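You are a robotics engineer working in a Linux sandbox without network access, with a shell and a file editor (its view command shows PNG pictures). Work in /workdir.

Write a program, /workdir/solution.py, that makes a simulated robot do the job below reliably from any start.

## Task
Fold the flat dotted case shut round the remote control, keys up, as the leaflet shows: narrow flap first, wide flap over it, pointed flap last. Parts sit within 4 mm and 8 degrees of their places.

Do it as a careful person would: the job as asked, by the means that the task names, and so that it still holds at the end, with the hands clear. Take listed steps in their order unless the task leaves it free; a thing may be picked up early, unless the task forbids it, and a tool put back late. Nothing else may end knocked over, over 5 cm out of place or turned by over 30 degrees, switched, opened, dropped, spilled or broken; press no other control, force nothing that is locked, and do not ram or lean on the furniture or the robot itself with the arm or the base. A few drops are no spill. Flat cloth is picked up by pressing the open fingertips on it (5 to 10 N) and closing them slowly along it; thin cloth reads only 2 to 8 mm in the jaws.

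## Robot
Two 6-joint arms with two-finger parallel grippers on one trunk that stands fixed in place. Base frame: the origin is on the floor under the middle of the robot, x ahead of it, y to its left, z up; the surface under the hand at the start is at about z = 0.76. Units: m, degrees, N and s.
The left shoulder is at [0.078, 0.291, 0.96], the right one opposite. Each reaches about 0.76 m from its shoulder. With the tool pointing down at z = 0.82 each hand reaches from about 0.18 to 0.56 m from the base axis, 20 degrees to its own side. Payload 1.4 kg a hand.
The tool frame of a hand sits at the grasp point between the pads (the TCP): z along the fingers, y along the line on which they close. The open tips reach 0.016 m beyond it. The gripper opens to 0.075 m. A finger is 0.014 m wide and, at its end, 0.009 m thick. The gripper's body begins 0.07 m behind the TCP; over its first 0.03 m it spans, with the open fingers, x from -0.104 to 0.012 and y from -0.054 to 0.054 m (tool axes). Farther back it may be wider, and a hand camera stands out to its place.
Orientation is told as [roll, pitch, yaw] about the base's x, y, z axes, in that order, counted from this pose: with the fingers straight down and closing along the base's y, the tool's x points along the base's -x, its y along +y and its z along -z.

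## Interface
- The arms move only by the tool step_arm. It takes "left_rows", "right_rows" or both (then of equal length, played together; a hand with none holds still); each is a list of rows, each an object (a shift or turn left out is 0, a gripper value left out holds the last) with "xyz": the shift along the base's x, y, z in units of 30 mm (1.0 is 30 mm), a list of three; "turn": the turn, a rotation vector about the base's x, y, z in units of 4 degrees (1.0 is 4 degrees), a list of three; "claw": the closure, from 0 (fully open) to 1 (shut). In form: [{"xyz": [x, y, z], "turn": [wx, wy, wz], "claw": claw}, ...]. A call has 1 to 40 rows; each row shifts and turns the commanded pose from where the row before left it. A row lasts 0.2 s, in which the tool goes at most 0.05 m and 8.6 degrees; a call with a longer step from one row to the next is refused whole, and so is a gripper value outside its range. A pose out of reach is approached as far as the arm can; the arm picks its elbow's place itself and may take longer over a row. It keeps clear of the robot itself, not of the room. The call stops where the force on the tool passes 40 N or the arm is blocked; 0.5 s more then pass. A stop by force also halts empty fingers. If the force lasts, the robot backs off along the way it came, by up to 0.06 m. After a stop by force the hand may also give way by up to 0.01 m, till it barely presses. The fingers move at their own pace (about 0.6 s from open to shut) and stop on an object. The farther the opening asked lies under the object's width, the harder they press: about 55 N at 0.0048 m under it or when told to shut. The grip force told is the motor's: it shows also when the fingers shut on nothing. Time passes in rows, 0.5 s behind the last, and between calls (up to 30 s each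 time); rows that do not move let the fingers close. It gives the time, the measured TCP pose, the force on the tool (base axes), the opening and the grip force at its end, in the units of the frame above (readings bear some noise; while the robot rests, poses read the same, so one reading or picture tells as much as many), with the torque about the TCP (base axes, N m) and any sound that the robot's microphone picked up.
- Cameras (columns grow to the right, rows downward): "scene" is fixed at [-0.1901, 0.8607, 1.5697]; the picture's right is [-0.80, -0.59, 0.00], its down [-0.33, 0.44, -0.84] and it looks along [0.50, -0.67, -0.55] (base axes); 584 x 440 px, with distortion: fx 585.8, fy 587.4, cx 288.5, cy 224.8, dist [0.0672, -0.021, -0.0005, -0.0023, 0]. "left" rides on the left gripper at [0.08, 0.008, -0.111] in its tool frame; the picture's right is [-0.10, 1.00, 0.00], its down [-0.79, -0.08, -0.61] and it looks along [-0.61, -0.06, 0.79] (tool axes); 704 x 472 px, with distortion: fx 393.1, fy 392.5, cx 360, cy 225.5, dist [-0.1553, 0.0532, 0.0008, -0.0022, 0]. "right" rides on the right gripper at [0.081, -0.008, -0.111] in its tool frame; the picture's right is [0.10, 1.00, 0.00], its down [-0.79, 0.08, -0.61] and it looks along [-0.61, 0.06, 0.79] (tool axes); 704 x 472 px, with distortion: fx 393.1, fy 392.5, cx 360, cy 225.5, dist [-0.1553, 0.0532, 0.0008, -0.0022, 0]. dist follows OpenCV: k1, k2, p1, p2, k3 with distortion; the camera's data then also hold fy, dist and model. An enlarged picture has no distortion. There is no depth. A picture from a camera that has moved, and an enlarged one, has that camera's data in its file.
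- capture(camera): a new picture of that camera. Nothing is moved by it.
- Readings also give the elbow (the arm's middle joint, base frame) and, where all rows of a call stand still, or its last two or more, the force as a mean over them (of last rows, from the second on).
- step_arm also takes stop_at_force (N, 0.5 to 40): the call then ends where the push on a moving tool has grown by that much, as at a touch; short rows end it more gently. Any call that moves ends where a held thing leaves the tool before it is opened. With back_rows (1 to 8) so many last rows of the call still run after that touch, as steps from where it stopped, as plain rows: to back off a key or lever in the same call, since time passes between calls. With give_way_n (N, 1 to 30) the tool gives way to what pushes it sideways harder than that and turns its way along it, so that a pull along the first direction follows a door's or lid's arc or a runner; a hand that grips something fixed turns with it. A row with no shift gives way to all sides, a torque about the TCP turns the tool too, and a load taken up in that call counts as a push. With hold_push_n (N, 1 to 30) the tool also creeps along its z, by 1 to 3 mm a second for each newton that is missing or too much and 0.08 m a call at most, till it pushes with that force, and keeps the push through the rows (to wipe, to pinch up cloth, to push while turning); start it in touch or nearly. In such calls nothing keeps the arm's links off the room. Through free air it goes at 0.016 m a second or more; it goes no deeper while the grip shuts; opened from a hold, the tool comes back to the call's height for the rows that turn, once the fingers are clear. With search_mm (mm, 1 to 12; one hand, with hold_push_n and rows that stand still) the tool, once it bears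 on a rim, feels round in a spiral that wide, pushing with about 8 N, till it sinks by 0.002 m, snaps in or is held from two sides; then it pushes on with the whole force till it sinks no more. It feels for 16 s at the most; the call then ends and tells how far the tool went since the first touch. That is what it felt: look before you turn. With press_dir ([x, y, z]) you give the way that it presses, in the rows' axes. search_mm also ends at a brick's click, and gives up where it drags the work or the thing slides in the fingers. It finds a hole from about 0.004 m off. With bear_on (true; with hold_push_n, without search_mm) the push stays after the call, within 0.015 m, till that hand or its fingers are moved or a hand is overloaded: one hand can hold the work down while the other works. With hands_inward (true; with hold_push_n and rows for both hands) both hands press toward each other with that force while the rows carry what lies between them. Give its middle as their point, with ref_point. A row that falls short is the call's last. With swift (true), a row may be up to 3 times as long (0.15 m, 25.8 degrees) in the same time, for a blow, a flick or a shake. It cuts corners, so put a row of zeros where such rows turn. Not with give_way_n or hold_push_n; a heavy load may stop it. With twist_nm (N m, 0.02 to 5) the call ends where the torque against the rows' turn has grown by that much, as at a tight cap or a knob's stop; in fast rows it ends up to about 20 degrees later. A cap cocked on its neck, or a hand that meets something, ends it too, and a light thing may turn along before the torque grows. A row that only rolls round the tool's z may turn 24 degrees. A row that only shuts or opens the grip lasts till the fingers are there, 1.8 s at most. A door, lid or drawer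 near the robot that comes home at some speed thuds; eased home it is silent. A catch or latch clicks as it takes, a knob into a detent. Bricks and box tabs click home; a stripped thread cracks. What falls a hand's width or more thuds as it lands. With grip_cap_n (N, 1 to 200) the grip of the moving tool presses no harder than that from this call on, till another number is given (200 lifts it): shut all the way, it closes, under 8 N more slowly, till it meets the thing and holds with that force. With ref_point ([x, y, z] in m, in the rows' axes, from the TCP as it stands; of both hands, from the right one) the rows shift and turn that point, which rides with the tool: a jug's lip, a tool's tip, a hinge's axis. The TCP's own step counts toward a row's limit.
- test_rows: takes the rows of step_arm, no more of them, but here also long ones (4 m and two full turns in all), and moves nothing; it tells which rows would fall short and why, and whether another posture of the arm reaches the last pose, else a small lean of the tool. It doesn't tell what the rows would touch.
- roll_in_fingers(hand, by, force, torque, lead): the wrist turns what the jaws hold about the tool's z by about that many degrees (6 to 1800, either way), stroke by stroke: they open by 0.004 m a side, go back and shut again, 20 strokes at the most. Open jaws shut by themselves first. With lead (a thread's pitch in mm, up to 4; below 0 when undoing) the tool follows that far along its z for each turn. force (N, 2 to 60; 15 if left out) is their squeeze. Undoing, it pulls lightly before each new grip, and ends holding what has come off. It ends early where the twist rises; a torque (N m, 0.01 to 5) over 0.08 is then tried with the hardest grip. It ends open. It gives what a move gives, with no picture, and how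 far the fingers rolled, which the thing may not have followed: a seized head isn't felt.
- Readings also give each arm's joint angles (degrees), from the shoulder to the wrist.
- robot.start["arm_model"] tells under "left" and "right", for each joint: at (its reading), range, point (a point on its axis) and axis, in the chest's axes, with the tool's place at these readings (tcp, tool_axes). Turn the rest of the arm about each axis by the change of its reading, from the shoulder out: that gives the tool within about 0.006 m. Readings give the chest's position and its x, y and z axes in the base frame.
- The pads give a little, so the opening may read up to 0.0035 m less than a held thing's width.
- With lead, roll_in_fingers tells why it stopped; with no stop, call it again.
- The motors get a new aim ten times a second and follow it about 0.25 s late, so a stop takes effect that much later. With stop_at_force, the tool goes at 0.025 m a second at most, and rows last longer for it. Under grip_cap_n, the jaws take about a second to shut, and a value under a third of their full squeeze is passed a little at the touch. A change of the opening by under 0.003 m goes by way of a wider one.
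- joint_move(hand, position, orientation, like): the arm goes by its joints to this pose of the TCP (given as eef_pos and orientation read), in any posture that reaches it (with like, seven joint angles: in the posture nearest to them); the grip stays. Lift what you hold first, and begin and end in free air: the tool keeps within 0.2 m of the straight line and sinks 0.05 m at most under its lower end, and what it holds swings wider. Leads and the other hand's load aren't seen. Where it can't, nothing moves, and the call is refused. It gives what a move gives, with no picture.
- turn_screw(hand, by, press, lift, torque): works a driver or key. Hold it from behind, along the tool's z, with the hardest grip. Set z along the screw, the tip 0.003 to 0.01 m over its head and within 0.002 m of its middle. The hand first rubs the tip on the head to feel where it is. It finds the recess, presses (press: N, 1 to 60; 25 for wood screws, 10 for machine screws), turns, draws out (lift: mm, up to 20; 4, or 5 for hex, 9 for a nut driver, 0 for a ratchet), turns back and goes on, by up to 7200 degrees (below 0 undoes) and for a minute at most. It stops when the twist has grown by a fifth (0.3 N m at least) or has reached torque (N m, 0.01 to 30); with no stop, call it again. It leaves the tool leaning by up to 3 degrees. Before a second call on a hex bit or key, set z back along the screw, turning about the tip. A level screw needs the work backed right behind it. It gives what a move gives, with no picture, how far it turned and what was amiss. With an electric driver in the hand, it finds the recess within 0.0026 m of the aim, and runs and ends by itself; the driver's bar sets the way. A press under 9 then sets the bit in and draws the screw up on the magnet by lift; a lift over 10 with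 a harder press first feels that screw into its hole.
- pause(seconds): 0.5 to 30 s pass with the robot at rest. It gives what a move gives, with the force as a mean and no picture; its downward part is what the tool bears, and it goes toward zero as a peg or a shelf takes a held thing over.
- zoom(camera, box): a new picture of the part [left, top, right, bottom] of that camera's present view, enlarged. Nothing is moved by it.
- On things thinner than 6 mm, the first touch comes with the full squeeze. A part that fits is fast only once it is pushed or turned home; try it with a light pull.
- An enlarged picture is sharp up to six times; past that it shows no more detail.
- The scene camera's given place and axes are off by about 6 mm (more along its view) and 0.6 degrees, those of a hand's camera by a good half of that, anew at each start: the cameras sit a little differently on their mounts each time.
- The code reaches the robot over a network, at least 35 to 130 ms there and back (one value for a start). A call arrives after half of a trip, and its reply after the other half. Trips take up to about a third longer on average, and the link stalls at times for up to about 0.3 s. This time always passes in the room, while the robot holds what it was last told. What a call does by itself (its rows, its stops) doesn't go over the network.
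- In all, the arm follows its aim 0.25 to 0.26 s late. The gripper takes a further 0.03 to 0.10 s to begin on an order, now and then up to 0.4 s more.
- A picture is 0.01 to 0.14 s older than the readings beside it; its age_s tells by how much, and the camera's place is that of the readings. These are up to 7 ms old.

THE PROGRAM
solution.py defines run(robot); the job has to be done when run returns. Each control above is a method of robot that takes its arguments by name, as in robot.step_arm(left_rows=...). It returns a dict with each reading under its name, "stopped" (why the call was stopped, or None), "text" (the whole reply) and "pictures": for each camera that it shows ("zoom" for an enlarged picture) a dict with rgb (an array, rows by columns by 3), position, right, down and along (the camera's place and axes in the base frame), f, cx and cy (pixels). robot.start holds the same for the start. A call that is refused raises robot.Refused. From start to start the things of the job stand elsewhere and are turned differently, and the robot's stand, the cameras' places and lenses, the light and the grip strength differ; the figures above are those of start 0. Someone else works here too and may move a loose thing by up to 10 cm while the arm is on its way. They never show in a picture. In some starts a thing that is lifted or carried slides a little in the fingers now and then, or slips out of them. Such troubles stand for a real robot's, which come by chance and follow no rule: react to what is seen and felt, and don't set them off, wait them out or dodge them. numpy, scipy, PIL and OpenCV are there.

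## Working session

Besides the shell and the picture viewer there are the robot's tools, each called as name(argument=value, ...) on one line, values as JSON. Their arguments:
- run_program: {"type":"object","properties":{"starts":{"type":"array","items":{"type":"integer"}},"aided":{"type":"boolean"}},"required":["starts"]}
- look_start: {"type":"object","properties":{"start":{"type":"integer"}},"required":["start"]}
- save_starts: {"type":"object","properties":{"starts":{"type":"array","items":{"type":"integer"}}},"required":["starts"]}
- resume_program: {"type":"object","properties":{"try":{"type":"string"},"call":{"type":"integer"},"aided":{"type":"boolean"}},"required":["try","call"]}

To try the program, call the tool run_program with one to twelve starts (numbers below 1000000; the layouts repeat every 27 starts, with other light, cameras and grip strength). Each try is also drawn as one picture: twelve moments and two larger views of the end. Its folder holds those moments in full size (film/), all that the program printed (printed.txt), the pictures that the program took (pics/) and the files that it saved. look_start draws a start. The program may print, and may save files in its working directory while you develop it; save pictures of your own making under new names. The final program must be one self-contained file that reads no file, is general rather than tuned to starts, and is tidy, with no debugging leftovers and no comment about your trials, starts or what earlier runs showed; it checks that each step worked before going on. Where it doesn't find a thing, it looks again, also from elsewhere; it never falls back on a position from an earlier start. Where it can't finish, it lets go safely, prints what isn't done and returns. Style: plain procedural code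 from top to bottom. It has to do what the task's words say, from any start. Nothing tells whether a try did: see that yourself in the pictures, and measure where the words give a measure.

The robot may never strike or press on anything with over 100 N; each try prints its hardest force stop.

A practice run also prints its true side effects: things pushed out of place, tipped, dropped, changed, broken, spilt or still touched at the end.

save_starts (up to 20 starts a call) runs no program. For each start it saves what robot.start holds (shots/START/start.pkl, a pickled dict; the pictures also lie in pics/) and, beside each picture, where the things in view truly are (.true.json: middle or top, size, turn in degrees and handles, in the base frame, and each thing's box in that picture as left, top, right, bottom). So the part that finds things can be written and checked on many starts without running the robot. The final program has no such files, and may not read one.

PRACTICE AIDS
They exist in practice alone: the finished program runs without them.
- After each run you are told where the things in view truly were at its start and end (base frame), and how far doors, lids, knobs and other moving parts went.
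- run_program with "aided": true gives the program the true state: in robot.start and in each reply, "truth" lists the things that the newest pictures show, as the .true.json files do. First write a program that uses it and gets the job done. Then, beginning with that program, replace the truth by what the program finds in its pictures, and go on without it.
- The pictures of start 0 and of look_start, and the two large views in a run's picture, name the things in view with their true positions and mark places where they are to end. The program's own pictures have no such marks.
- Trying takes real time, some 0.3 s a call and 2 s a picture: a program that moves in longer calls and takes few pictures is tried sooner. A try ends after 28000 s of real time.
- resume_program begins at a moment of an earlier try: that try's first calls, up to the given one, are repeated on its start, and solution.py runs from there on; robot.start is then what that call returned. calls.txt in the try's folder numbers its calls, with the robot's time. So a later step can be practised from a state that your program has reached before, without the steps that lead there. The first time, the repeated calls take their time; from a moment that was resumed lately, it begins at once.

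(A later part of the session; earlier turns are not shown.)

```bash
cd /workdir && cat src/p3_motion.py src/p4_plan.py
```

```text
# ---------------------------------------------------------------- moving

def start_up(robot):
    st.robot, st.reply = robot, robot.start
    st.x, st.P = np.zeros(len(STEP)), np.eye(len(STEP))
    st.present, st.remote_in, st.holding, st.glimpse, st.arm = [], False, None, None, {}
    st.free = np.zeros(MAP.shape[:2], np.float32)
    assume(CREASES, 13.5, [4, 1.5, 4, 1.5, 1.5, 2, 1.5])
    assume(MOUNT["scene"], 0, [0.005, 0.005, 0.009, 0.5, 0.5, 0.5])
    for hand in SIDE:
        assume(MOUNT[hand], 0, [0.0022, 0.0022, 0.004, 0.25, 0.25, 0.25])
        assume(OFFSET[hand], 0, [1.8, 2.2, 2.2, 2.8, 1.8, 2.0])
        assume(SAG[hand], [0, 0.03, 0.03, 0.6, 0.4, 0], [0.01, 0.08, 0.08, 0.35, 0.6, 0.3])
        st.arm[hand] = SimpleNamespace(lead=np.array([-JOINT_PLAY, JOINT_PLAY]), way=np.zeros(6, int), finger_fits=0,
                                       command=forward(hand, read_joints(hand, st.reply)))


def joints_now(hand):
    q = read_joints(hand, st.reply)
    return q + joint_error(hand, q, st.x)


def tool_now(hand):
    return forward(hand, joints_now(hand))


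def opening_now(hand):
    return st.reply[hand + "_grip_width"]


def play_rows(hand, rows, **options):
    """Send the rows. False where the arm stopped short of their end."""
    for first in range(0, len(rows), 40):
        st.reply = st.robot.step_arm(**{hand + "_rows": rows[first:first + 40]}, **options)
        if st.reply["stopped"] or "out of reach" in st.reply["text"]:
            st.arm[hand].command = forward(hand, read_joints(hand, st.reply))
            return False
    return True


def rows_to(hand, q):
    """Rows that take the commanded pose to these joint readings."""
    arm = st.arm[hand]
    p, R = forward(hand, q)
    shift, turn = p - arm.command[0], spin_between(arm.command[1], R)
    n = int(max(norm(shift) / 0.045, norm(turn) / 8)) + 1
    arm.command = p, R
    return [{"xyz": list(shift / n / 0.03), "turn": list(turn / n / 4)} for _ in range(n)]


def reading_for(hand, q):
    return q - joint_error(hand, q - joint_error(hand, q, st.x), st.x)


def follow(hand, path, free=True, opening=None, **options):
    """Run through these true joint angles, leading each joint by its friction in the way that it turns."""
    arm, rows, each = st.arm[hand], [], np.arange(6)
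    before = start = read_joints(hand, st.reply)
    for q in path:
        q = reading_for(hand, q)
        way = np.where(abs(q - before) > 0.02, q > before, arm.way)
        if ((way != arm.way) & (abs(q - before) > 0.12)).any() and len(path) > 1:
            rows += rows_to(hand, before + arm.lead[way, each])
        rows += rows_to(hand, q + arm.lead[way, each])
        arm.way, before = way, q
    if opening is not None:
        rows[0]["claw"] = claw_for(opening)
    done = play_rows(hand, rows + [{}], **options)
    if done and free:
        miss = (read_joints(hand, st.reply) - before) * (abs(before - start) > 1)
        arm.lead[arm.way, each] -= 0.25 * miss.clip(-0.5, 0.5)
        arm.lead = arm.lead.clip([-JOINT_PLAY - 0.7, JOINT_PLAY - 0.7], [-JOINT_PLAY + 0.7, JOINT_PLAY + 0.7])
    return done


def between(start, end, step, turn):
    vector = spin_between(start[1], end[1])
    n = int(max(norm(end[0] - start[0]) / step, norm(vector) / turn)) + 1
    return [(start[0] + (end[0] - start[0]) * k / n, spin(vector * k / n) @ start[1]) for k in range(1, n + 1)]


def glide(hand, poses, step=0.012, turn=5, **options):
    """Move the tool through these poses on straight lines."""
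    poses = [tool_now(hand)] + list(poses)
    path = [inverse(hand, *pose) for a, b in zip(poses, poses[1:]) for pose in between(a, b, step, turn)]
    if any(q is None for q in path):
        raise Trouble("a move is out of reach")
    return follow(hand, path, **options)


def settle(hand, pose, within=0.0013):
    """Nudge the joints that are off until the tool is at the pose."""
    arm, goal = st.arm[hand], reading_for(hand, inverse(hand, *pose))
    for _ in range(3):
        if norm(tool_now(hand)[0] - pose[0]) < within:
            break
        miss = goal - read_joints(hand, st.reply)
        nudge = np.sign(miss) * (abs(miss) > 0.1) * 0.7 * (arm.lead[1] - arm.lead[0]) / 2
        play_rows(hand, rows_to(hand, goal + arm.lead.mean(0) + nudge) + [{}])


def claw_for(opening):
    return float(np.clip(1 - opening / MAX_OPENING, 0, 1))


def set_jaws(hand, opening, force=200):
    play_rows(hand, [{"claw": claw_for(opening)}] * (5 if force < 200 else 2), grip_cap_n=force)


def swing(hand, q, opening=None):
    """Go to these joint angles on a straight line in joint space."""
    start = joints_now(hand)
    n = int(max(abs(q - start).max() / 7, norm(forward(hand, q)[0] - forward(hand, start)[0]) / 0.035)) + 1
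    return follow(hand, [start + (q - start) * k / n for k in range(1, n + 1)], opening=opening)


# ---------------------------------------------------------------- keeping clear

HAND_BALLS = np.array([(x, y, z, 0.004) for x, y, z in product((-0.1, -0.045, 0.008), (-0.05, 0, 0.05), (-0.074, -0.096))]
                      + [(0.088, 0, -0.121, 0.03), (0.05, 0, -0.105, 0.015), (-0.044, 0, -0.13, 0.04),
                         (-0.044, 0, -0.166, 0.045)])
FINGER_BALLS = np.array([(x, y, z, 0.001) for z, thick in zip(np.linspace(0.015, -0.057, 7), (2, 3, 5, 9, 14, 19, 24))
                         for x in np.linspace(0.005, 0.7 * z - 0.018, 3) for y in (0.001, thick / 1000)])
BODY = slice(2 * len(FINGER_BALLS), None)
CHEST_X = 0.15
PARKED = {hand: inverse(hand, np.array([0.24, 0.39 * s, 1.0]), DOWNWARD) for hand, s in SIDE.items()}


def other(hand):
    return "left" if hand == "right" else "right"


def arm_balls(hand, q, opening):
    """Centres and radii of balls that cover the fingers, the hand and the forearm, in that order."""
    p, R, joints, _ = chain(hand, q)
    fingers = FINGER_BALLS + [0, opening / 2, 0, 0]
    balls = np.vstack([fingers, fingers * [1, -1, 1, 1], HAND_BALLS])
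    forearm = joints[3] + np.arange(5)[:, None] / 4 * (joints[2] - joints[3])
    return np.vstack([p + balls[:, :3] @ R.T, forearm]), np.r_[balls[:, 3], [0.045] * 5]


PARKED_BALLS = {hand: [values[BODY] for values in arm_balls(hand, PARKED[hand], MAX_OPENING)] for hand in SIDE}


def gap_to(parts, poses, centres, radii=0.0):
    gaps = [((centres - poses[part][1]) @ poses[part][0] @ SOLIDS[part].planes[:, :3].T + SOLIDS[part].planes[:, 3]).max(1)
            for part in parts]
    return (np.min(gaps, 0) - radii).min() if gaps else 1.0


def clearance(hand, centres, radii, poses):
    """The least gap to the table, the robot, the leaflet and the bounds of the work area. Fingers may meet the table."""
    x, y, z = centres.T
    idle, idle_radii = PARKED_BALLS[other(hand)]
    return min((z - radii)[BODY].min() - TABLE_Z, (x - radii)[:-5].min() - CHEST_X,
               (norm(centres[BODY, None] - idle, axis=2) - radii[BODY, None] - idle_radii).min() - 0.02,
               gap_to([LEAFLET_BODY], poses, centres, radii) - 0.005,
               y.min() - WORK_RIGHT + 0.02, (WORK_CORNER - x + y).min() + 0.02)


def Plan(hand, poses, opening=MAX_OPENING, cost=0.0, avoid=(), **more):
    return SimpleNamespace(hand=hand, poses=poses, opening=opening, cost=cost, avoid=avoid, **more)


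def ease(plan, solids, needed=0.0):
    """How comfortably the arm takes the poses of a plan: 1 is ample, under 0 is impossible."""
    least, path = 1.0, []
    for pose in plan.poses[:2] + plan.poses[:1:-1]:
        path.append(inverse(plan.hand, *pose))
        if path[-1] is None:
            return -9.0
        read = path[-1] - st.x[OFFSET[plan.hand]]
        least = min(least, (np.minimum(read - JOINT_LOW, JOINT_HIGH - read).min() - 6) / 15)
        if least < needed:
            return least
    for q in path:
        balls = arm_balls(plan.hand, q, plan.opening)
        least = min(least, clearance(plan.hand, *balls, solids) / 0.02, (gap_to(plan.avoid, solids, *balls) - 0.002) / 0.008)
        if least < needed:
            break
    return least


def best_plan(plans, cost_a_degree=0.0025):
    """The plan that is comfortable, cheap and near, or None."""
    solids, best, now = frames(st.x), None, {hand: joints_now(hand) for hand in SIDE}
    plans = list(plans)
    for plan in plans:
        q = inverse(plan.hand, *plan.poses[0])
        plan.cost += 9 if q is None else abs(q - now[plan.hand]).max() * cost_a_degree
    for plan in sorted(plans, key=lambda plan: plan.cost):
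        if best and 1 - plan.cost <= best.worth:
            break
        plan.ease = ease(plan, solids, max(0, best.worth + plan.cost) if best else 0)
        plan.worth = plan.ease - plan.cost
        if plan.ease > 0 and (not best or plan.worth > best.worth):
            best = plan
    return best


def raised(q, by):
    return np.clip(q + np.array([0, -by, 0.3 * by, 0.7 * by, 0, 0]), JOINT_LOW + 4, JOINT_HIGH - 10)


def route_to(hand, goal, opening):
    """Joint angles to pass through on the way to the goal: the directest route that keeps clear, or the clearest."""
    start, solids = joints_now(hand), frames(st.x)
    things = [part for part in st.present if part != LEAFLET_BODY]

    def gap(q):
        both = [arm_balls(hand, q, width) for width in (opening, opening_now(hand))]
        return min(min(clearance(hand, *balls, solids), gap_to(things, solids, *balls), balls[0][:, 2].min() - TABLE_Z)
                   for balls in both)

    ends = [(gap(q) - 0.003, q) for q in (start, goal)]

    def shortfall(route):
        return max(0, *(min(0.025, *(near + abs(q - end).max() * 0.0005 for near, end in ends)) - gap(q)
                        for a, b in zip([start] + route, route) for q in np.linspace(a, b, 3 + int(abs(b - a).max() / 5))))

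    routes = [[goal]] + [[raised(start, by), raised(goal, by), goal] for by in (10, 20)]
    routes += [[raised(start, 15), np.r_[q[0], PARKED[hand][1:4], q[4:]], raised(goal, 15), goal] for q in (start, goal)]
    return next((route for route in routes if shortfall(route) == 0), None) or min(routes, key=shortfall)


def go_to(hand, goal, opening):
    for q in route_to(hand, goal, opening):
        if not swing(hand, q, opening):
            raise Trouble("the %s arm was stopped on its way" % hand)


def park(hand):
    if abs(joints_now(hand) - PARKED[hand]).max() > 6:
        go_to(hand, PARKED[hand], MAX_OPENING)


def travel(hand, pose, opening):
    """Bring the hand to a pose in free air, the other hand being out of the way."""
    park(other(hand))
    go_to(hand, inverse(hand, *pose), opening)


def lifted(pose, height):
    return pose[0] + UP * height, pose[1]


def summit(x):
    return outline_of(PANELS, x)[:, 2].max()


def above(pose, height):
    """The pose raised until the fingertips are well over that height."""
    return lifted(pose, max(0.0, height + 0.02 + TIP - pose[0][2]))


# ---------------------------------------------------------------- looking

CAMERA_AT = np.array([0.08, 0, -0.111])


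def view(hands, target, distance=0.27, unlike=()):
    """Bring the target into a hand's camera just above the fingertips, from another side than in the poses to be unlike."""
    plans, lowest = [], summit(st.x) + 0.035
    for scale, yaw, pitch, roll in product((1, 1.2), range(-180, 180, 20), (0, -20, -35), (0, -25, 25)):
        R = euler([roll, pitch, yaw]) @ DOWNWARD
        p = target - R @ (CAMERA_AT + distance * scale * np.array([-0.44, 0, 0.898]))
        sameness = sum(max(0, np.trace(R.T @ pose[1]) - 2) for pose in unlike)
        if p[2] > lowest:
            plans += [Plan(hand, [(p, R)], cost=1.5 * (1 + R[2, 2]) + scale + sameness) for hand in hands]
    plan = best_plan(plans)
    if not plan:
        raise Trouble("no hand can get a view")
    travel(plan.hand, plan.poses[0], MAX_OPENING)
    return plan


def take_picture(name):
    data = st.robot.capture(camera=name)["pictures"][name]
    pic = picture_from(name, data, st.reply)
    if name in SIDE:
        doubt(OFFSET[name], [0.03, 0.03, 0.04, 0.08, 0.08, 0.08])
        if pic.opening > 0.07 and st.arm[name].finger_fits < 3:
            st.arm[name].finger_fits += fit_fingers(pic)
            pic = picture_from(name, data, st.reply)
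    return pic


def case_middle():
    return st.x[CASE[:3]] + UP * 0.015


def remote_place():
    R, at = frames(st.x)[REMOTE_BODY]
    return np.array([at[0], at[1], heading(R[:, 0])])


def remote_shows():
    return bool(st.remote_in and elevation(NARROW_FLAP) < 140)


def match_case(pic):
    """Bring the estimate of the case up to date. True if it was seen, False if it is not there, None if out of sight."""
    parts, clues = PANELS + [REMOTE_BODY] * remote_shows(), colour_clues(pic)
    best = fit(pic, parts, st.x)
    if clues is None or best.seen.sum() < 25:
        return None
    flaws = lambda result: np.add(misfit(pic, clues, result.x), 0.3 * (1 - result.share))
    if flaws(best)[0] > 0.12:
        yaws = st.x[CASE[5]] + np.arange(-48, 49, 4)
        starts = [changed(CASE[PLANAR], place) for place in sweep(pic, case_layers(pic), st.x[CASE], 0.14, yaws, 0.005)]
        start = min(starts, key=lambda x: misfit(pic, clues, x)[1])
        rivals = [fit(pic, parts, x) for x in (start, refolded(pic, clues, start), refolded(pic, clues, st.x))]
        best = min([best] + rivals, key=lambda result: flaws(result)[1] - 0.02 * (result is best))
    if best.share < 0.55 or flaws(best)[0] > 0.35:
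        return False
    adopt(best)
    if not st.remote_in:
        note_free_table(pic, PANELS)
    return True


def key_end(pic, x):
    """1 if the remote's red key shows where it should, -1 if it shows at the other end, else 0."""
    (R, at), camera = frames(x)[REMOTE_BODY], camera_pose(pic, x)
    r, g, _ = pic.rgb.transpose(2, 0, 1)
    redness = lambda points: sample((r - g) / (r + g + 20) * pic.clear, project(pic, camera, at + points @ R.T))
    patch = np.array(list(product((-0.003, 0, 0.003), (-0.002, 0, 0.002), [0]))) + RED_KEY
    here, there = (np.sort(redness(patch * [s, s, 1]))[-3] for s in (1, -1))
    plain = np.median(redness(np.linspace(RED_KEY * [1, 0, 1], RED_KEY * [-1, 0, 1], 15)))
    return int(np.sign(here - there)) * (max(here, there) - max(plain, min(here, there)) > 0.12)


def match_remote(pic, radius=0.16):
    """Bring the estimate of the remote up to date. True if it was seen: with its red key, or else just where it was."""
    known = st.x.copy(), st.P.copy()
    results = [fit(pic, [REMOTE_BODY], st.x)]

    def likeness(result):
        key = abs(key_end(pic, result.x))
        return (result.share > 0.6 - 0.15 * key and result.met.sum() > 16) * result.share ** 2 * result.met.sum() * (1 + key)

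    if REMOTE_BODY not in st.present or not likeness(results[0]) or results[0].share < 0.8:
        for ground in (pic.light, pic.blue):
            for x, y, yaw in sweep(pic, remote_layers(ground), known[0][REMOTE], radius, np.arange(0, 180, 4), 0.005, 3):
                on_case = on_map(map_of(PANELS), np.array([[x, y, 0]]))[0]
                assume(REMOTE, [x, y, TABLE_Z + FLOOR * on_case, 0, 0, yaw],
                       [0.02, 0.02, 0.002, 3, 3, 8] if on_case else [0.02, 0.02, 0.0003, 0.1, 0.1, 8])
                results.append(fit(pic, [REMOTE_BODY], st.x))
        st.x, st.P = known
    best = max(results, key=likeness)
    shift = (best.x - st.x)[REMOTE]
    stayed = REMOTE_BODY in st.present and norm(shift[:2]) < 0.012 and abs(wrap(2 * shift[5])) < 16
    st.glimpse = best.x[REMOTE[:2]] if likeness(best) else None
    end = key_end(pic, best.x) or stayed * (1 if abs(wrap(shift[5])) < 90 else -1)
    if likeness(best) and end:
        adopt(best)
        st.present = sorted({*st.present, REMOTE_BODY})
        if end < 0:
            assume(REMOTE, st.x[REMOTE] * [1, 1, 1, -1, -1, 1] + [0, 0, 0, 0, 0, 180], spread(REMOTE) * 2)
    return bool(likeness(best) and end)


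def find_on_table(pic, thing, parts, layers, yaws, cell):
    """Search the whole work area of a picture for a thing."""
    results = []
    for x, y, yaw in sweep(pic, layers, (0.55, 0.05), 0.32, yaws, cell):
        assume_on_table(thing, (x, y), yaw, 0.02, 5)
        results.append(fit(pic, parts, st.x))
    adopt(results[0] if thing is LEAFLET else max(results, key=lambda result: result.share * result.met.sum()))


def look_at_case(hands, distance=0.27, unlike=()):
    """Look at the case, from farther off and from other sides if need be. Gives the pose that it was seen from."""
    tried = list(unlike)
    for attempt in range(5):
        if attempt == 3:
            for hand in SIDE:
                park(hand)
            pic = take_picture("scene")
            find_on_table(pic, CASE, PANELS, case_layers(pic), np.arange(0, 360, 6), 0.007)
        plan = view(hands if attempt < 2 else SIDE, case_middle(), distance + 0.05 * min(attempt, 2), tried)
        if match_case(take_picture(plan.hand)):
            return plan.poses[0]
        tried.append(plan.poses[0])
    raise Trouble("the case is not to be seen")


def look_at_remote():
    """Look where the remote is thought to be, then over the rest of the table, following up each glimpse of it."""
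    spots = [(0.55, -0.17), (0.45, -0.28), (0.62, -0.1), (0.42, -0.05), (0.45, 0.15)]
    spot, tried = st.x[REMOTE[:2]], []
    for attempt in range(10):
        plan = view(SIDE, np.r_[spot, TABLE_Z], 0.27 if REMOTE_BODY in st.present or st.glimpse is not None else 0.38, tried[-3:])
        tried.append(plan.poses[0])
        pic = take_picture(plan.hand)
        match_case(pic)
        if match_remote(pic, 0.24):
            return True
        if st.glimpse is not None and attempt % 4 < 3:
            spot = st.glimpse
        elif attempt:
            spots = spots[1:] + spots[:1]
            spot = spots[-1]
        if attempt:
            st.present = [part for part in st.present if part != REMOTE_BODY]
        if REMOTE_BODY not in st.present:
            assume_on_table(REMOTE, spot, 0, 0.1, 90)
    return False


def find_remote():
    if not look_at_remote():
        raise Trouble("the remote is not to be seen with its keys up")


def approach(make_plans, what, for_remote=False):
    """Go to the beginning of the best plan and look again from there, until the plan still holds after the look."""
    sure = False
    for _ in range(5):
        plan = best_plan(make_plans())
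        if not plan:
            raise Trouble("no hand can reach to " + what)
        p, R = tool_now(plan.hand)
        if sure and norm(p - plan.poses[0][0]) < 0.02 and norm(spin_between(R, plan.poses[0][1])) < 8:
            return plan
        travel(plan.hand, plan.poses[0], plan.opening)
        pic = take_picture(plan.hand)
        case_lost, remote_lost = match_case(pic) is False, for_remote and not match_remote(pic)
        if case_lost:
            look_at_case([plan.hand])
        if remote_lost:
            find_remote()
        sure = not (case_lost or remote_lost)
    raise Trouble("the plan to %s keeps changing" % what)
```

```bash
cd /workdir && cat src/p5_steps.py
```

```text
# ---------------------------------------------------------------- folding

TIP_MIDDLE = np.array([-0.0013, 0, TIP])
TIP_CORNERS = np.array([(a, b, TIP) for a in (0.0049, -0.0075) for b in (0.003, -0.003)])
FINGER_CORNERS = np.array([(a, b, -0.014) for a in (0.007, -0.0295) for b in (0.0065, -0.0065)])


def tip_pose(point, across, lean, flip, pitch):
    """The fingertips at the point, closing in the upright plane of across and coming in from the elevation lean.
    Flip turns the hand half round, and pitch tilts it about the line on which the fingers close."""
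    z, x = -ray_at(across, lean), flip * np.cross(UP, across)
    R = np.c_[x, np.cross(z, x), z] @ spin(Y * pitch)
    return point - R @ TIP_MIDDLE - z * 0.0062 * abs(np.sin(np.radians(pitch))), R


def grips(most=24):
    return product(SIDE, (1, -1), range(-most, most + 1, 12))


def jostled(after, touched=(), metres=0.004, degrees=2.0):
    """The case has been worked on: expect that state, but it may have shifted and its creases may have given."""
    st.x[CASE], st.x[CREASES] = after[CASE], after[CREASES]
    doubt(CASE[PLANAR], [metres, metres, degrees])
    doubt(CREASES, [4, 2, 4, 2, 1, 2, 1])
    doubt(crease(np.array(touched, int)), 9)
    if remote_shows():
        doubt(REMOTE[PLANAR], [0.0005, 0.0005, 0.3])


def push_plans(panel, end, under, bite=0.002, last=0.0, slide=0.0, avoid=()):
    """Ways of turning a panel to the elevation end with the shut fingers, their tips staying under its rim by so much.
    They go bite deeper than a touch on the way and last deeper at the end, and slide toward the crease meanwhile."""
    out, hinge, start = outward(panel), frames(st.x)[panel][1], elevation(panel)
    along, after = np.cross(UP, out), changed(crease(panel), angle(panel) + end - start)
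    top = max(summit(st.x), summit(after))
    stages = np.linspace(start, end, int(abs(end - start) / 10) + 3)
    depths = np.interp(stages, (start, min(start + 15, stages[1]), end), (0, bite, last))
    for turn, lean, pitch in product((1, -1) if panel == POINTED_FLAP else (0, 1, -1), (-10, 0, 10, 20, 30), (0, -15, 15, -30, 30)):
        R = spin(along * lean) @ spin(out * pitch) @ spin(UP * (heading(out) + 90 * turn)) @ DOWNWARD
        tips, higher = TIP_CORNERS @ R.T, FINGER_CORNERS @ R.T
        front = tips[(tips @ out).argmin()]
        edge = higher[(higher @ out).argmin()] - front
        face = np.degrees(np.arctan2(edge[2], edge @ out))

        def touch(stage, gap, back=0.0):
            normal = ray_at(out, max(stage, face) - 90)
            rim = hinge + ray_at(out, stage) * LENGTH[panel] + ray_at(out, stage - 90) * SKIN
            p = rim - ray_at(out, max(stage, face)) * (under + back) - front + along * ((front - tips.mean(0)) @ along)
            p += normal * (gap - ((tips - front) @ normal).min())
            return p + UP * max(0, TABLE_Z + 0.0003 - p[2] - tips[:, 2].min()), R

        if face <= max(start - 5, 95):
            poses = [above(touch(start, 0.012), top), touch(start, 0.012), touch(start, 0.005)]
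            poses += map(touch, stages, -depths, np.linspace(0, slide, len(stages)))
            poses += [touch(end, 0.008, slide), above(touch(end, 0.012, slide), top)]
            for hand in SIDE:
                yield Plan(hand, poses, 0.0, (abs(pitch) + abs(face - (80 if start < 80 else 90))) / 60, avoid, after=after)


def push(panel, *where, **how):
    plan = approach(lambda: push_plans(panel, *where, **how), "fold the " + NAME[panel])
    hand = plan.hand
    glide(hand, plan.poses[:3], step=0.008)
    settle(hand, plan.poses[2])
    glide(hand, plan.poses[3:-2], step=0.004, free=False)
    glide(hand, plan.poses[-2:], step=0.008)
    jostled(plan.after, [panel])
    look_at_case([hand])


def strokes(side, lean, side_to, lean_to, low=68, high=110):
    """Corners of a path of side angle and flap elevation on which only one of the two creases turns at a time."""
    corners = [(side, lean)]
    while abs(side_to - side) > 2 and len(corners) < 7:
        turn = np.clip(side_to - side, min(low - lean, 0), max(high - lean, 0))
        side, lean = side + turn, lean + turn
        corners.append((side, lean))
        lean = max(low, lean_to - side_to + side)
        corners.append((side, lean))
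    return np.array(corners + [(side, lean_to)])


def carry_plans(flap, side_to, leans):
    """Ways of leading a pinched flap so that its side comes to that angle and the flap to one of these elevations."""
    side = HINGE[flap][0]
    out, hinge = outward(flap), frames(st.x)[side][1]
    held = lambda a, lean, back=0.0: hinge + ray_at(out, a) * LENGTH[side] + ray_at(out, lean) * (LENGTH[flap] - 0.018 + back)
    for rank, lean_to in enumerate(leans):
        corners = strokes(angle(side), elevation(flap), side_to, lean_to)
        after = changed([crease(side), crease(flap)], [corners[-1, 0], lean_to - corners[-1, 0]])
        top = max(summit(st.x), summit(after))
        stages = [(held(*corners[0], 0.035), corners[0, 1]), (held(*corners[0]), corners[0, 1])]
        stages += [(held(a, lean) + UP * np.interp(a, (40, 70), (0.002, -0.002)), lean) for start, end in zip(corners, corners[1:])
                   for a, lean in np.linspace(start, end, int(abs(end - start).max() / 10 + 1.9))[1:]]
        stages.append((held(*corners[-1], 0.035), lean_to))
        for hand, flip, pitch in grips():
            poses = [tip_pose(point, out, lean, flip, pitch) for point, lean in stages]
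            yield Plan(hand, [above(poses[0], top), *poses, above(poses[-1], top)], 0.018, abs(pitch) / 60 + rank / 4, after=after)


def carry(flap, side_to, leans):
    plan = approach(lambda: carry_plans(flap, side_to, leans), "lead the " + NAME[flap])
    hand = plan.hand
    glide(hand, plan.poses[:3], step=0.008)
    settle(hand, plan.poses[2])
    set_jaws(hand, 0, 10)
    glide(hand, plan.poses[3:-2], step=0.004, turn=3, free=False)
    set_jaws(hand, 0.014)
    glide(hand, plan.poses[-2:], step=0.008)
    jostled(plan.after, [HINGE[flap][0], flap])
    look_at_case([hand])


def squeeze_plans():
    across = outward(WIDE_SIDE)
    tops = outline_of([BASE, NARROW_SIDE, WIDE_SIDE, WIDE_FLAP], st.x) @ across
    middle = st.x[CASE[:3]] + across * ((tops.min() + tops.max()) / 2 - st.x[CASE[:3]] @ across)
    for hand, flip, pitch in grips():
        pose = tip_pose(middle + UP * 0.006, across, 90, flip, pitch)
        yield Plan(hand, [above(pose, summit(st.x) + 0.01), lifted(pose, 0.035), pose], MAX_OPENING, abs(pitch) / 60)


def squeeze():
    """Close the jaws round the case, which sets both long sides upright."""
    plan = approach(squeeze_plans, "squeeze the sides")
    hand = plan.hand
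    glide(hand, plan.poses[:2], step=0.008)
    settle(hand, plan.poses[1])
    glide(hand, plan.poses[2:], step=0.005, free=False)
    set_jaws(hand, 0, 10)
    set_jaws(hand, MAX_OPENING)
    glide(hand, plan.poses[:1])
    jostled(changed([crease(NARROW_SIDE), crease(WIDE_SIDE)], 90), [WIDE_FLAP])
    look_at_case([hand])


# ---------------------------------------------------------------- moving the case and the remote

def moved(pose, start, end):
    """The pose carried along with a thing that goes from one place (x, y, yaw) to another."""
    R = spin(UP * (end[2] - start[2]))
    return np.r_[end[:2], 0] + R @ (pose[0] - np.r_[start[:2], 0]), R @ pose[1]


def ways_between(start, end, stops=()):
    """Paths of places (x, y, yaw) that turn either way round, all along or at one spot."""
    least = wrap(end[2] - start[2])
    for turn in [least] + [least - np.sign(least) * 360] * int(abs(least) > 90):
        last = [end[0], end[1], start[2] + turn]
        for corners in [[start, last]] + [[start, [x, y, start[2]], [x, y, last[2]], last] for x, y, *_ in (start, end, *stops)]:
            steps = [np.linspace(a, b, int(norm(np.subtract(b, a) / [0.03, 0.03, 15]) + 1.9))[1:] for a, b in zip(corners, corners[1:])]
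            yield np.vstack([start, *steps])


def length_of(way):
    return norm(np.diff(way, axis=0) / [1, 1, 400], axis=1).sum()


def room_gauge():
    """A function that tells how much room the case has at some places: to other things and the table's edge, and to the remote."""
    local = outline_of(PANELS, changed(CASE, 0))[::3]
    base = SOLIDS[BASE].points[::6]
    table = np.zeros(st.free.shape, np.uint8)
    cv2.fillConvexPoly(table, cv2.convexHull(cv2.findNonZero(cv2.erode(st.free, np.ones((3, 3))))), 1)
    R, foot = frames(st.x)[LEAFLET_BODY]
    behind, aside, _ = ((MAP - foot) @ R).transpose(2, 0, 1)
    remote = map_of([REMOTE_BODY]) * (REMOTE_BODY in st.present)
    things = depth_in(((cv2.morphologyEx(st.free, cv2.MORPH_CLOSE, np.ones((5, 5))) > 0) | (table == 0))
                      & ((behind > 0) | (abs(aside) > 0.21)))
    edge, beside = depth_in(table), depth_in(remote == 0)

    def room(places):
        def least(image, points):
            turn = np.radians(places[:, 2:])
            x = places[:, :1] + np.cos(turn) * points[:, 0] - np.sin(turn) * points[:, 1]
            y = places[:, 1:2] + np.sin(turn) * points[:, 0] + np.cos(turn) * points[:, 1]
            return sample(image, np.dstack([y - MAP[0, 0, 1], x - MAP[0, 0, 0]]) / CELL).min(1)
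        return np.minimum(least(things, local), least(edge, base)), least(beside, local)

    return room


def drag_plans(way):
    """Ways of pulling the case along that path, or its beginning, by the edges of one of its ends."""
    solids, along = frames(st.x), outward(HEAD_END)
    for end, (hand, flip, pitch) in product((SHORT_END, HEAD_END), grips(36)):
        point = solids[end][1] + ray_at(outward(end), min(angle(end), 60)) * 0.018
        grip = tip_pose(np.r_[point[:2], TABLE_Z], np.cross(UP, along), 90, flip, pitch)
        poses = [above(grip, summit(st.x)), grip]
        for place in way:
            pose = lifted(moved(grip, way[0], place), 0.001)
            if ease(Plan(hand, [pose, above(pose, summit(st.x))]), solids) < 0.15:
                break
            poses.append(pose)
        done = len(poses) - 2
        if done > 1:
            yield Plan(hand, poses + [above(poses[-1], summit(st.x))], cost=abs(pitch) / 90 + (end == HEAD_END) / 10
                       + (done < len(way)) * (0.5 + 3 * length_of(way[done - 1:])), after=changed(CASE[PLANAR], way[done - 1]))


def best_way(goal, room):
    """The path for the case to that place and what it costs."""
    def cost(way):
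        things, remote = room(way)
        return (length_of(way) + 40 * max(0, min(things[0], 0.015) - things.min()) + 10 * max(0, min(remote[0], 0.01) - remote.min()))

    stops = goal[:2] + np.array(list(product((-0.05, 0, 0.05), (-0.1, -0.05, 0, 0.05))))
    return min(((cost(way), way) for way in ways_between(st.x[CASE[PLANAR]], goal, stops)), key=lambda pair: pair[0])


def drag(goal):
    plan = approach(lambda: drag_plans(best_way(goal, room_gauge())[1]), "pull the case")
    hand = plan.hand
    glide(hand, plan.poses[:1] + [lifted(plan.poses[1], 0.004)], step=0.008)
    settle(hand, lifted(plan.poses[1], 0.004))
    glide(hand, plan.poses[1:2], step=0.003, free=False)
    set_jaws(hand, 0, 20)
    if opening_now(hand) > 0.045:
        glide(hand, plan.poses[2:-1], step=0.008, turn=3, free=False)
        jostled(plan.after, metres=0.008, degrees=3)
    set_jaws(hand, MAX_OPENING)
    glide(hand, [above(tool_now(hand), summit(st.x))])
    look_at_case([hand])


REMOTE_JAWS = 0.066
REMOTE_STOPS = list(product((0.34, 0.42), (-0.22, -0.1, 0.05)))
REMOTE_RIM = SOLIDS[REMOTE_BODY].points[::5]


def remote_grips():
    solids = frames(st.x)
    for hand, flip, pitch in grips(48):
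        grip = tip_pose(solids[REMOTE_BODY][1] + UP * 0.003, spin(UP * remote_place()[2])[:, 1], 90, flip, pitch)
        plan = Plan(hand, [lifted(grip, 0.06), grip], REMOTE_JAWS, abs(pitch) / 90)
        if ease(plan, solids) > 0.2:
            yield plan


def remote_plans():
    """Ways of carrying the remote into the case; the wrong way round only where the wrist can't do better."""
    solids, start = frames(st.x), remote_place()
    rise = TABLE_Z + FLOOR + 0.045 - solids[REMOTE_BODY][1][2]
    at_hand = list(remote_grips())
    for turned in (0, 180):
        for way in ways_between(start, st.x[CASE[PLANAR]] + [0, 0, turned], REMOTE_STOPS):
            rims = np.vstack([np.r_[x, y, TABLE_Z + 0.05] + REMOTE_RIM @ spin(UP * yaw).T for x, y, yaw in way])
            for grip in at_hand if gap_to([LEAFLET_BODY], solids, rims) > 0.01 else []:
                last = moved(grip.poses[1], start, way[-1])
                if ease(Plan(grip.hand, [lifted(last, rise)]), solids) > 0:
                    poses = [lifted(moved(grip.poses[1], start, place), rise) for place in way] + [lifted(last, rise - 0.045)]
                    yield Plan(grip.hand, grip.poses + poses, REMOTE_JAWS, grip.cost + turned / 120 + length_of(way) / 2,
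                               turned=turned, after=np.r_[way[-1, :2], TABLE_Z + FLOOR, 0, 0, way[-1, 2]])


def handy_spot():
    """A free spot near the remote that lies well within an arm's reach."""
    solids, spots = frames(st.x), MAP[20:50:2, 25:95:2].reshape(-1, 3)
    free = on_map(depth_in(cv2.morphologyEx(st.free, cv2.MORPH_CLOSE, np.ones((5, 5)))), spots)
    reach = np.min([norm((spots - JOINT_AT[0] - Y * 0.3 * s)[:, :2], axis=1) for s in SIDE.values()], axis=0)
    gaps = np.array([[gap_to(parts, solids, spot[None]) for parts in (PANELS, [LEAFLET_BODY])] for spot in spots])
    crowding = np.maximum(0, [0.06, 0.12, 0.06] - np.c_[gaps, free]).sum(1)
    return spots[(abs(reach - 0.38) + 2 * crowding + 0.4 * norm(spots - solids[REMOTE_BODY][1], axis=1)).argmin()]


def rake_plans(goal):
    """Ways of drawing the remote toward a spot with the shut fingertips on a part of its top that has no keys."""
    axes, middle = frames(st.x)[REMOTE_BODY]
    for hand, u, aside, lean, turn in product(SIDE, (0.058, -0.074), (0, 30, -30), (0, 15, 30, 40, 50), (0, 45, -45, 90, -90)):
        spot = middle + axes @ [u, 0, REMOTE_TOP]
        pull = spin(UP * (heading(goal - middle) + aside))[:, 0] * np.clip(norm(goal - middle), 0.04, 0.1)
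        R = euler([0, -lean, heading(spot - JOINT_AT[0] - Y * 0.3 * SIDE[hand])]) @ spin(UP * turn) @ DOWNWARD
        tips = TIP_CORNERS @ R.T
        start = spot - np.r_[tips.mean(0)[:2], tips[:, 2].min()]
        steps = [UP * 0.035, UP * 0.006, -UP * 0.006, pull - UP * 0.006, pull + UP * 0.04]
        yield Plan(hand, [(start + step, R) for step in steps], 0.0, lean / 150 + abs(aside) / 100 + 3 * norm(spot - goal),
                   PANELS, after=remote_place() + pull * 0.7)


def rake():
    plan = approach(lambda: rake_plans(handy_spot()), "draw the remote nearer", for_remote=True)
    glide(plan.hand, plan.poses[:2], step=0.008)
    settle(plan.hand, plan.poses[1])
    glide(plan.hand, plan.poses[2:4], step=0.005, free=False)
    glide(plan.hand, plan.poses[4:])
    assume_on_table(REMOTE, plan.after, plan.after[2], 0.03, 30)


def holds_remote(hand):
    return 0.04 < opening_now(hand) < 0.05


def carry_remote():
    plan = approach(remote_plans, "pick up the remote", for_remote=True)
    hand = plan.hand
    glide(hand, plan.poses[:2], step=0.008)
    settle(hand, plan.poses[1])
    set_jaws(hand, 0, 25)
    st.holding = hand
    if holds_remote(hand) and glide(hand, plan.poses[2:-1], free=False) and holds_remote(hand):
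        set_remote_down(plan)
    else:
        assume_on_table(REMOTE, tool_now(hand)[0], heading(tool_now(hand)[1][:, 0]), 0.03, 20)
    set_jaws(hand, 0.058)
    st.holding = None
    glide(hand, [above(tool_now(hand), summit(st.x))])
    jostled(st.x, metres=0.002, degrees=1)


def set_remote_down(plan):
    """Hold the remote just over the base, see how it sits in the fingers, and lower it onto its place."""
    hand, hover = plan.hand, 0.014
    pose = lifted(plan.poses[-1], hover)
    glide(hand, [pose], step=0.008)
    settle(hand, pose)
    assume(REMOTE, plan.after + np.r_[UP * hover, 0, 0, 0], [0.004, 0.004, 0.002, 2, 3, 2])
    pic = take_picture(hand)
    starts = [changed(REMOTE[:3], st.x[REMOTE[:3]] + outward(HEAD_END) * slip) for slip in (0, -0.008, 0.008, -0.016, 0.016)]
    result = max((fit(pic, PANELS + [REMOTE_BODY], x) for x in starts), key=lambda result: result.met[REMOTE_BODY] * result.share)
    if result.share > 0.6:
        adopt(result)
    place = st.x[CASE[PLANAR]] + [0, 0, 180 * round((remote_place()[2] - st.x[CASE[5]]) / 180)]
    pose = lifted(moved(tool_now(hand), remote_place(), place), TABLE_Z + FLOOR - st.x[REMOTE[2]])
    glide(hand, [lifted(pose, 0.005)], step=0.004)
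    settle(hand, lifted(pose, 0.005))
    glide(hand, [pose], step=0.003, free=False)
    assume(REMOTE, [place[0], place[1], TABLE_Z + FLOOR, 0, 0, place[2]], [0.003, 0.003, 0.0005, 0.3, 0.3, 2])


# ---------------------------------------------------------------- choosing where to work

FLAT, BENT = [8, 14, 8, 14, 14, 10, 14], [10, 62, 10, 62, 14, 10, 62]
TRIALS = [(BENT, lambda: carry_plans(POINTED_FLAP, 55, [110, 100])),
          (FLAT, lambda: push_plans(WIDE_FLAP, 72, 0.012)),
          (FLAT, lambda: push_plans(NARROW_FLAP, 74, 0.012)),
          (FLAT, lambda: push_plans(POINTED_FLAP, 74, 0.012)),
          (FLAT, lambda: push_plans(SHORT_END, 94, 0.005)),
          (BENT, lambda: carry_plans(WIDE_FLAP, 80, [92])),
          (BENT, lambda: carry_plans(NARROW_FLAP, 55, [110, 100]))]


def plan_in(state, make_plans):
    known, st.x = st.x, state
    plan = best_plan(make_plans(), cost_a_degree=0)
    st.x = known
    return plan


def awkwardness(place, limit=9):
    """How hard the most demanding moves would be with the case at this place."""
    state, worst = changed(CASE[PLANAR], place), 0
    for creases, make_plans in TRIALS:
        plan = plan_in(changed(CREASES, creases, state), make_plans)
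        if not plan or 1 - plan.worth > limit:
            return 99
        worst = max(worst, 1 - plan.worth)
    plan = None if st.remote_in else plan_in(state, remote_plans)
    if st.remote_in or plan and not plan.turned:
        return worst
    again = plan_in(changed(REMOTE, np.r_[place[:2], TABLE_Z + FLOOR, 0, 0, place[2] + 180], state), remote_plans)
    return worst + (0.3 if again and not again.turned else 3) + 0.3 * (not plan)


def choose_place():
    """A free place where the case lies lengthwise for one arm and crosswise for the other, and that it can be pulled to."""
    room, places = room_gauge(), []
    for x, y, hand, turn in product((0.37, 0.395, 0.42), np.arange(-0.18, 0.19, 0.02), SIDE, (-12, 0, 12, 168, 180, 192)):
        yaw = heading([x - 0.06, y - 0.3 * SIDE[hand]]) + turn
        places.append([x, y, yaw] - spin(UP * yaw)[:, 0] * 0.05)
    things, remote = room(np.array(places))
    crowding = 30 * np.maximum(0, 0.015 - things) + 20 * np.maximum(0, 0.03 - remote)
    costs = [(crowding[k] + best_way(places[k], room)[0] / 2, k) for k in np.argsort(crowding, kind="stable")
             if crowding[k] < max(np.sort(crowding)[60], 0.05)]
    best = (9, None)
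    for cost, k in sorted(costs):
        if cost + 0.65 < best[0]:
            best = min(best, (cost + awkwardness(places[k], best[0] - cost), k), key=lambda pair: pair[0])
    if best[1] is None:
        raise Trouble("there is no free place to work at")
    return places[best[1]]
```

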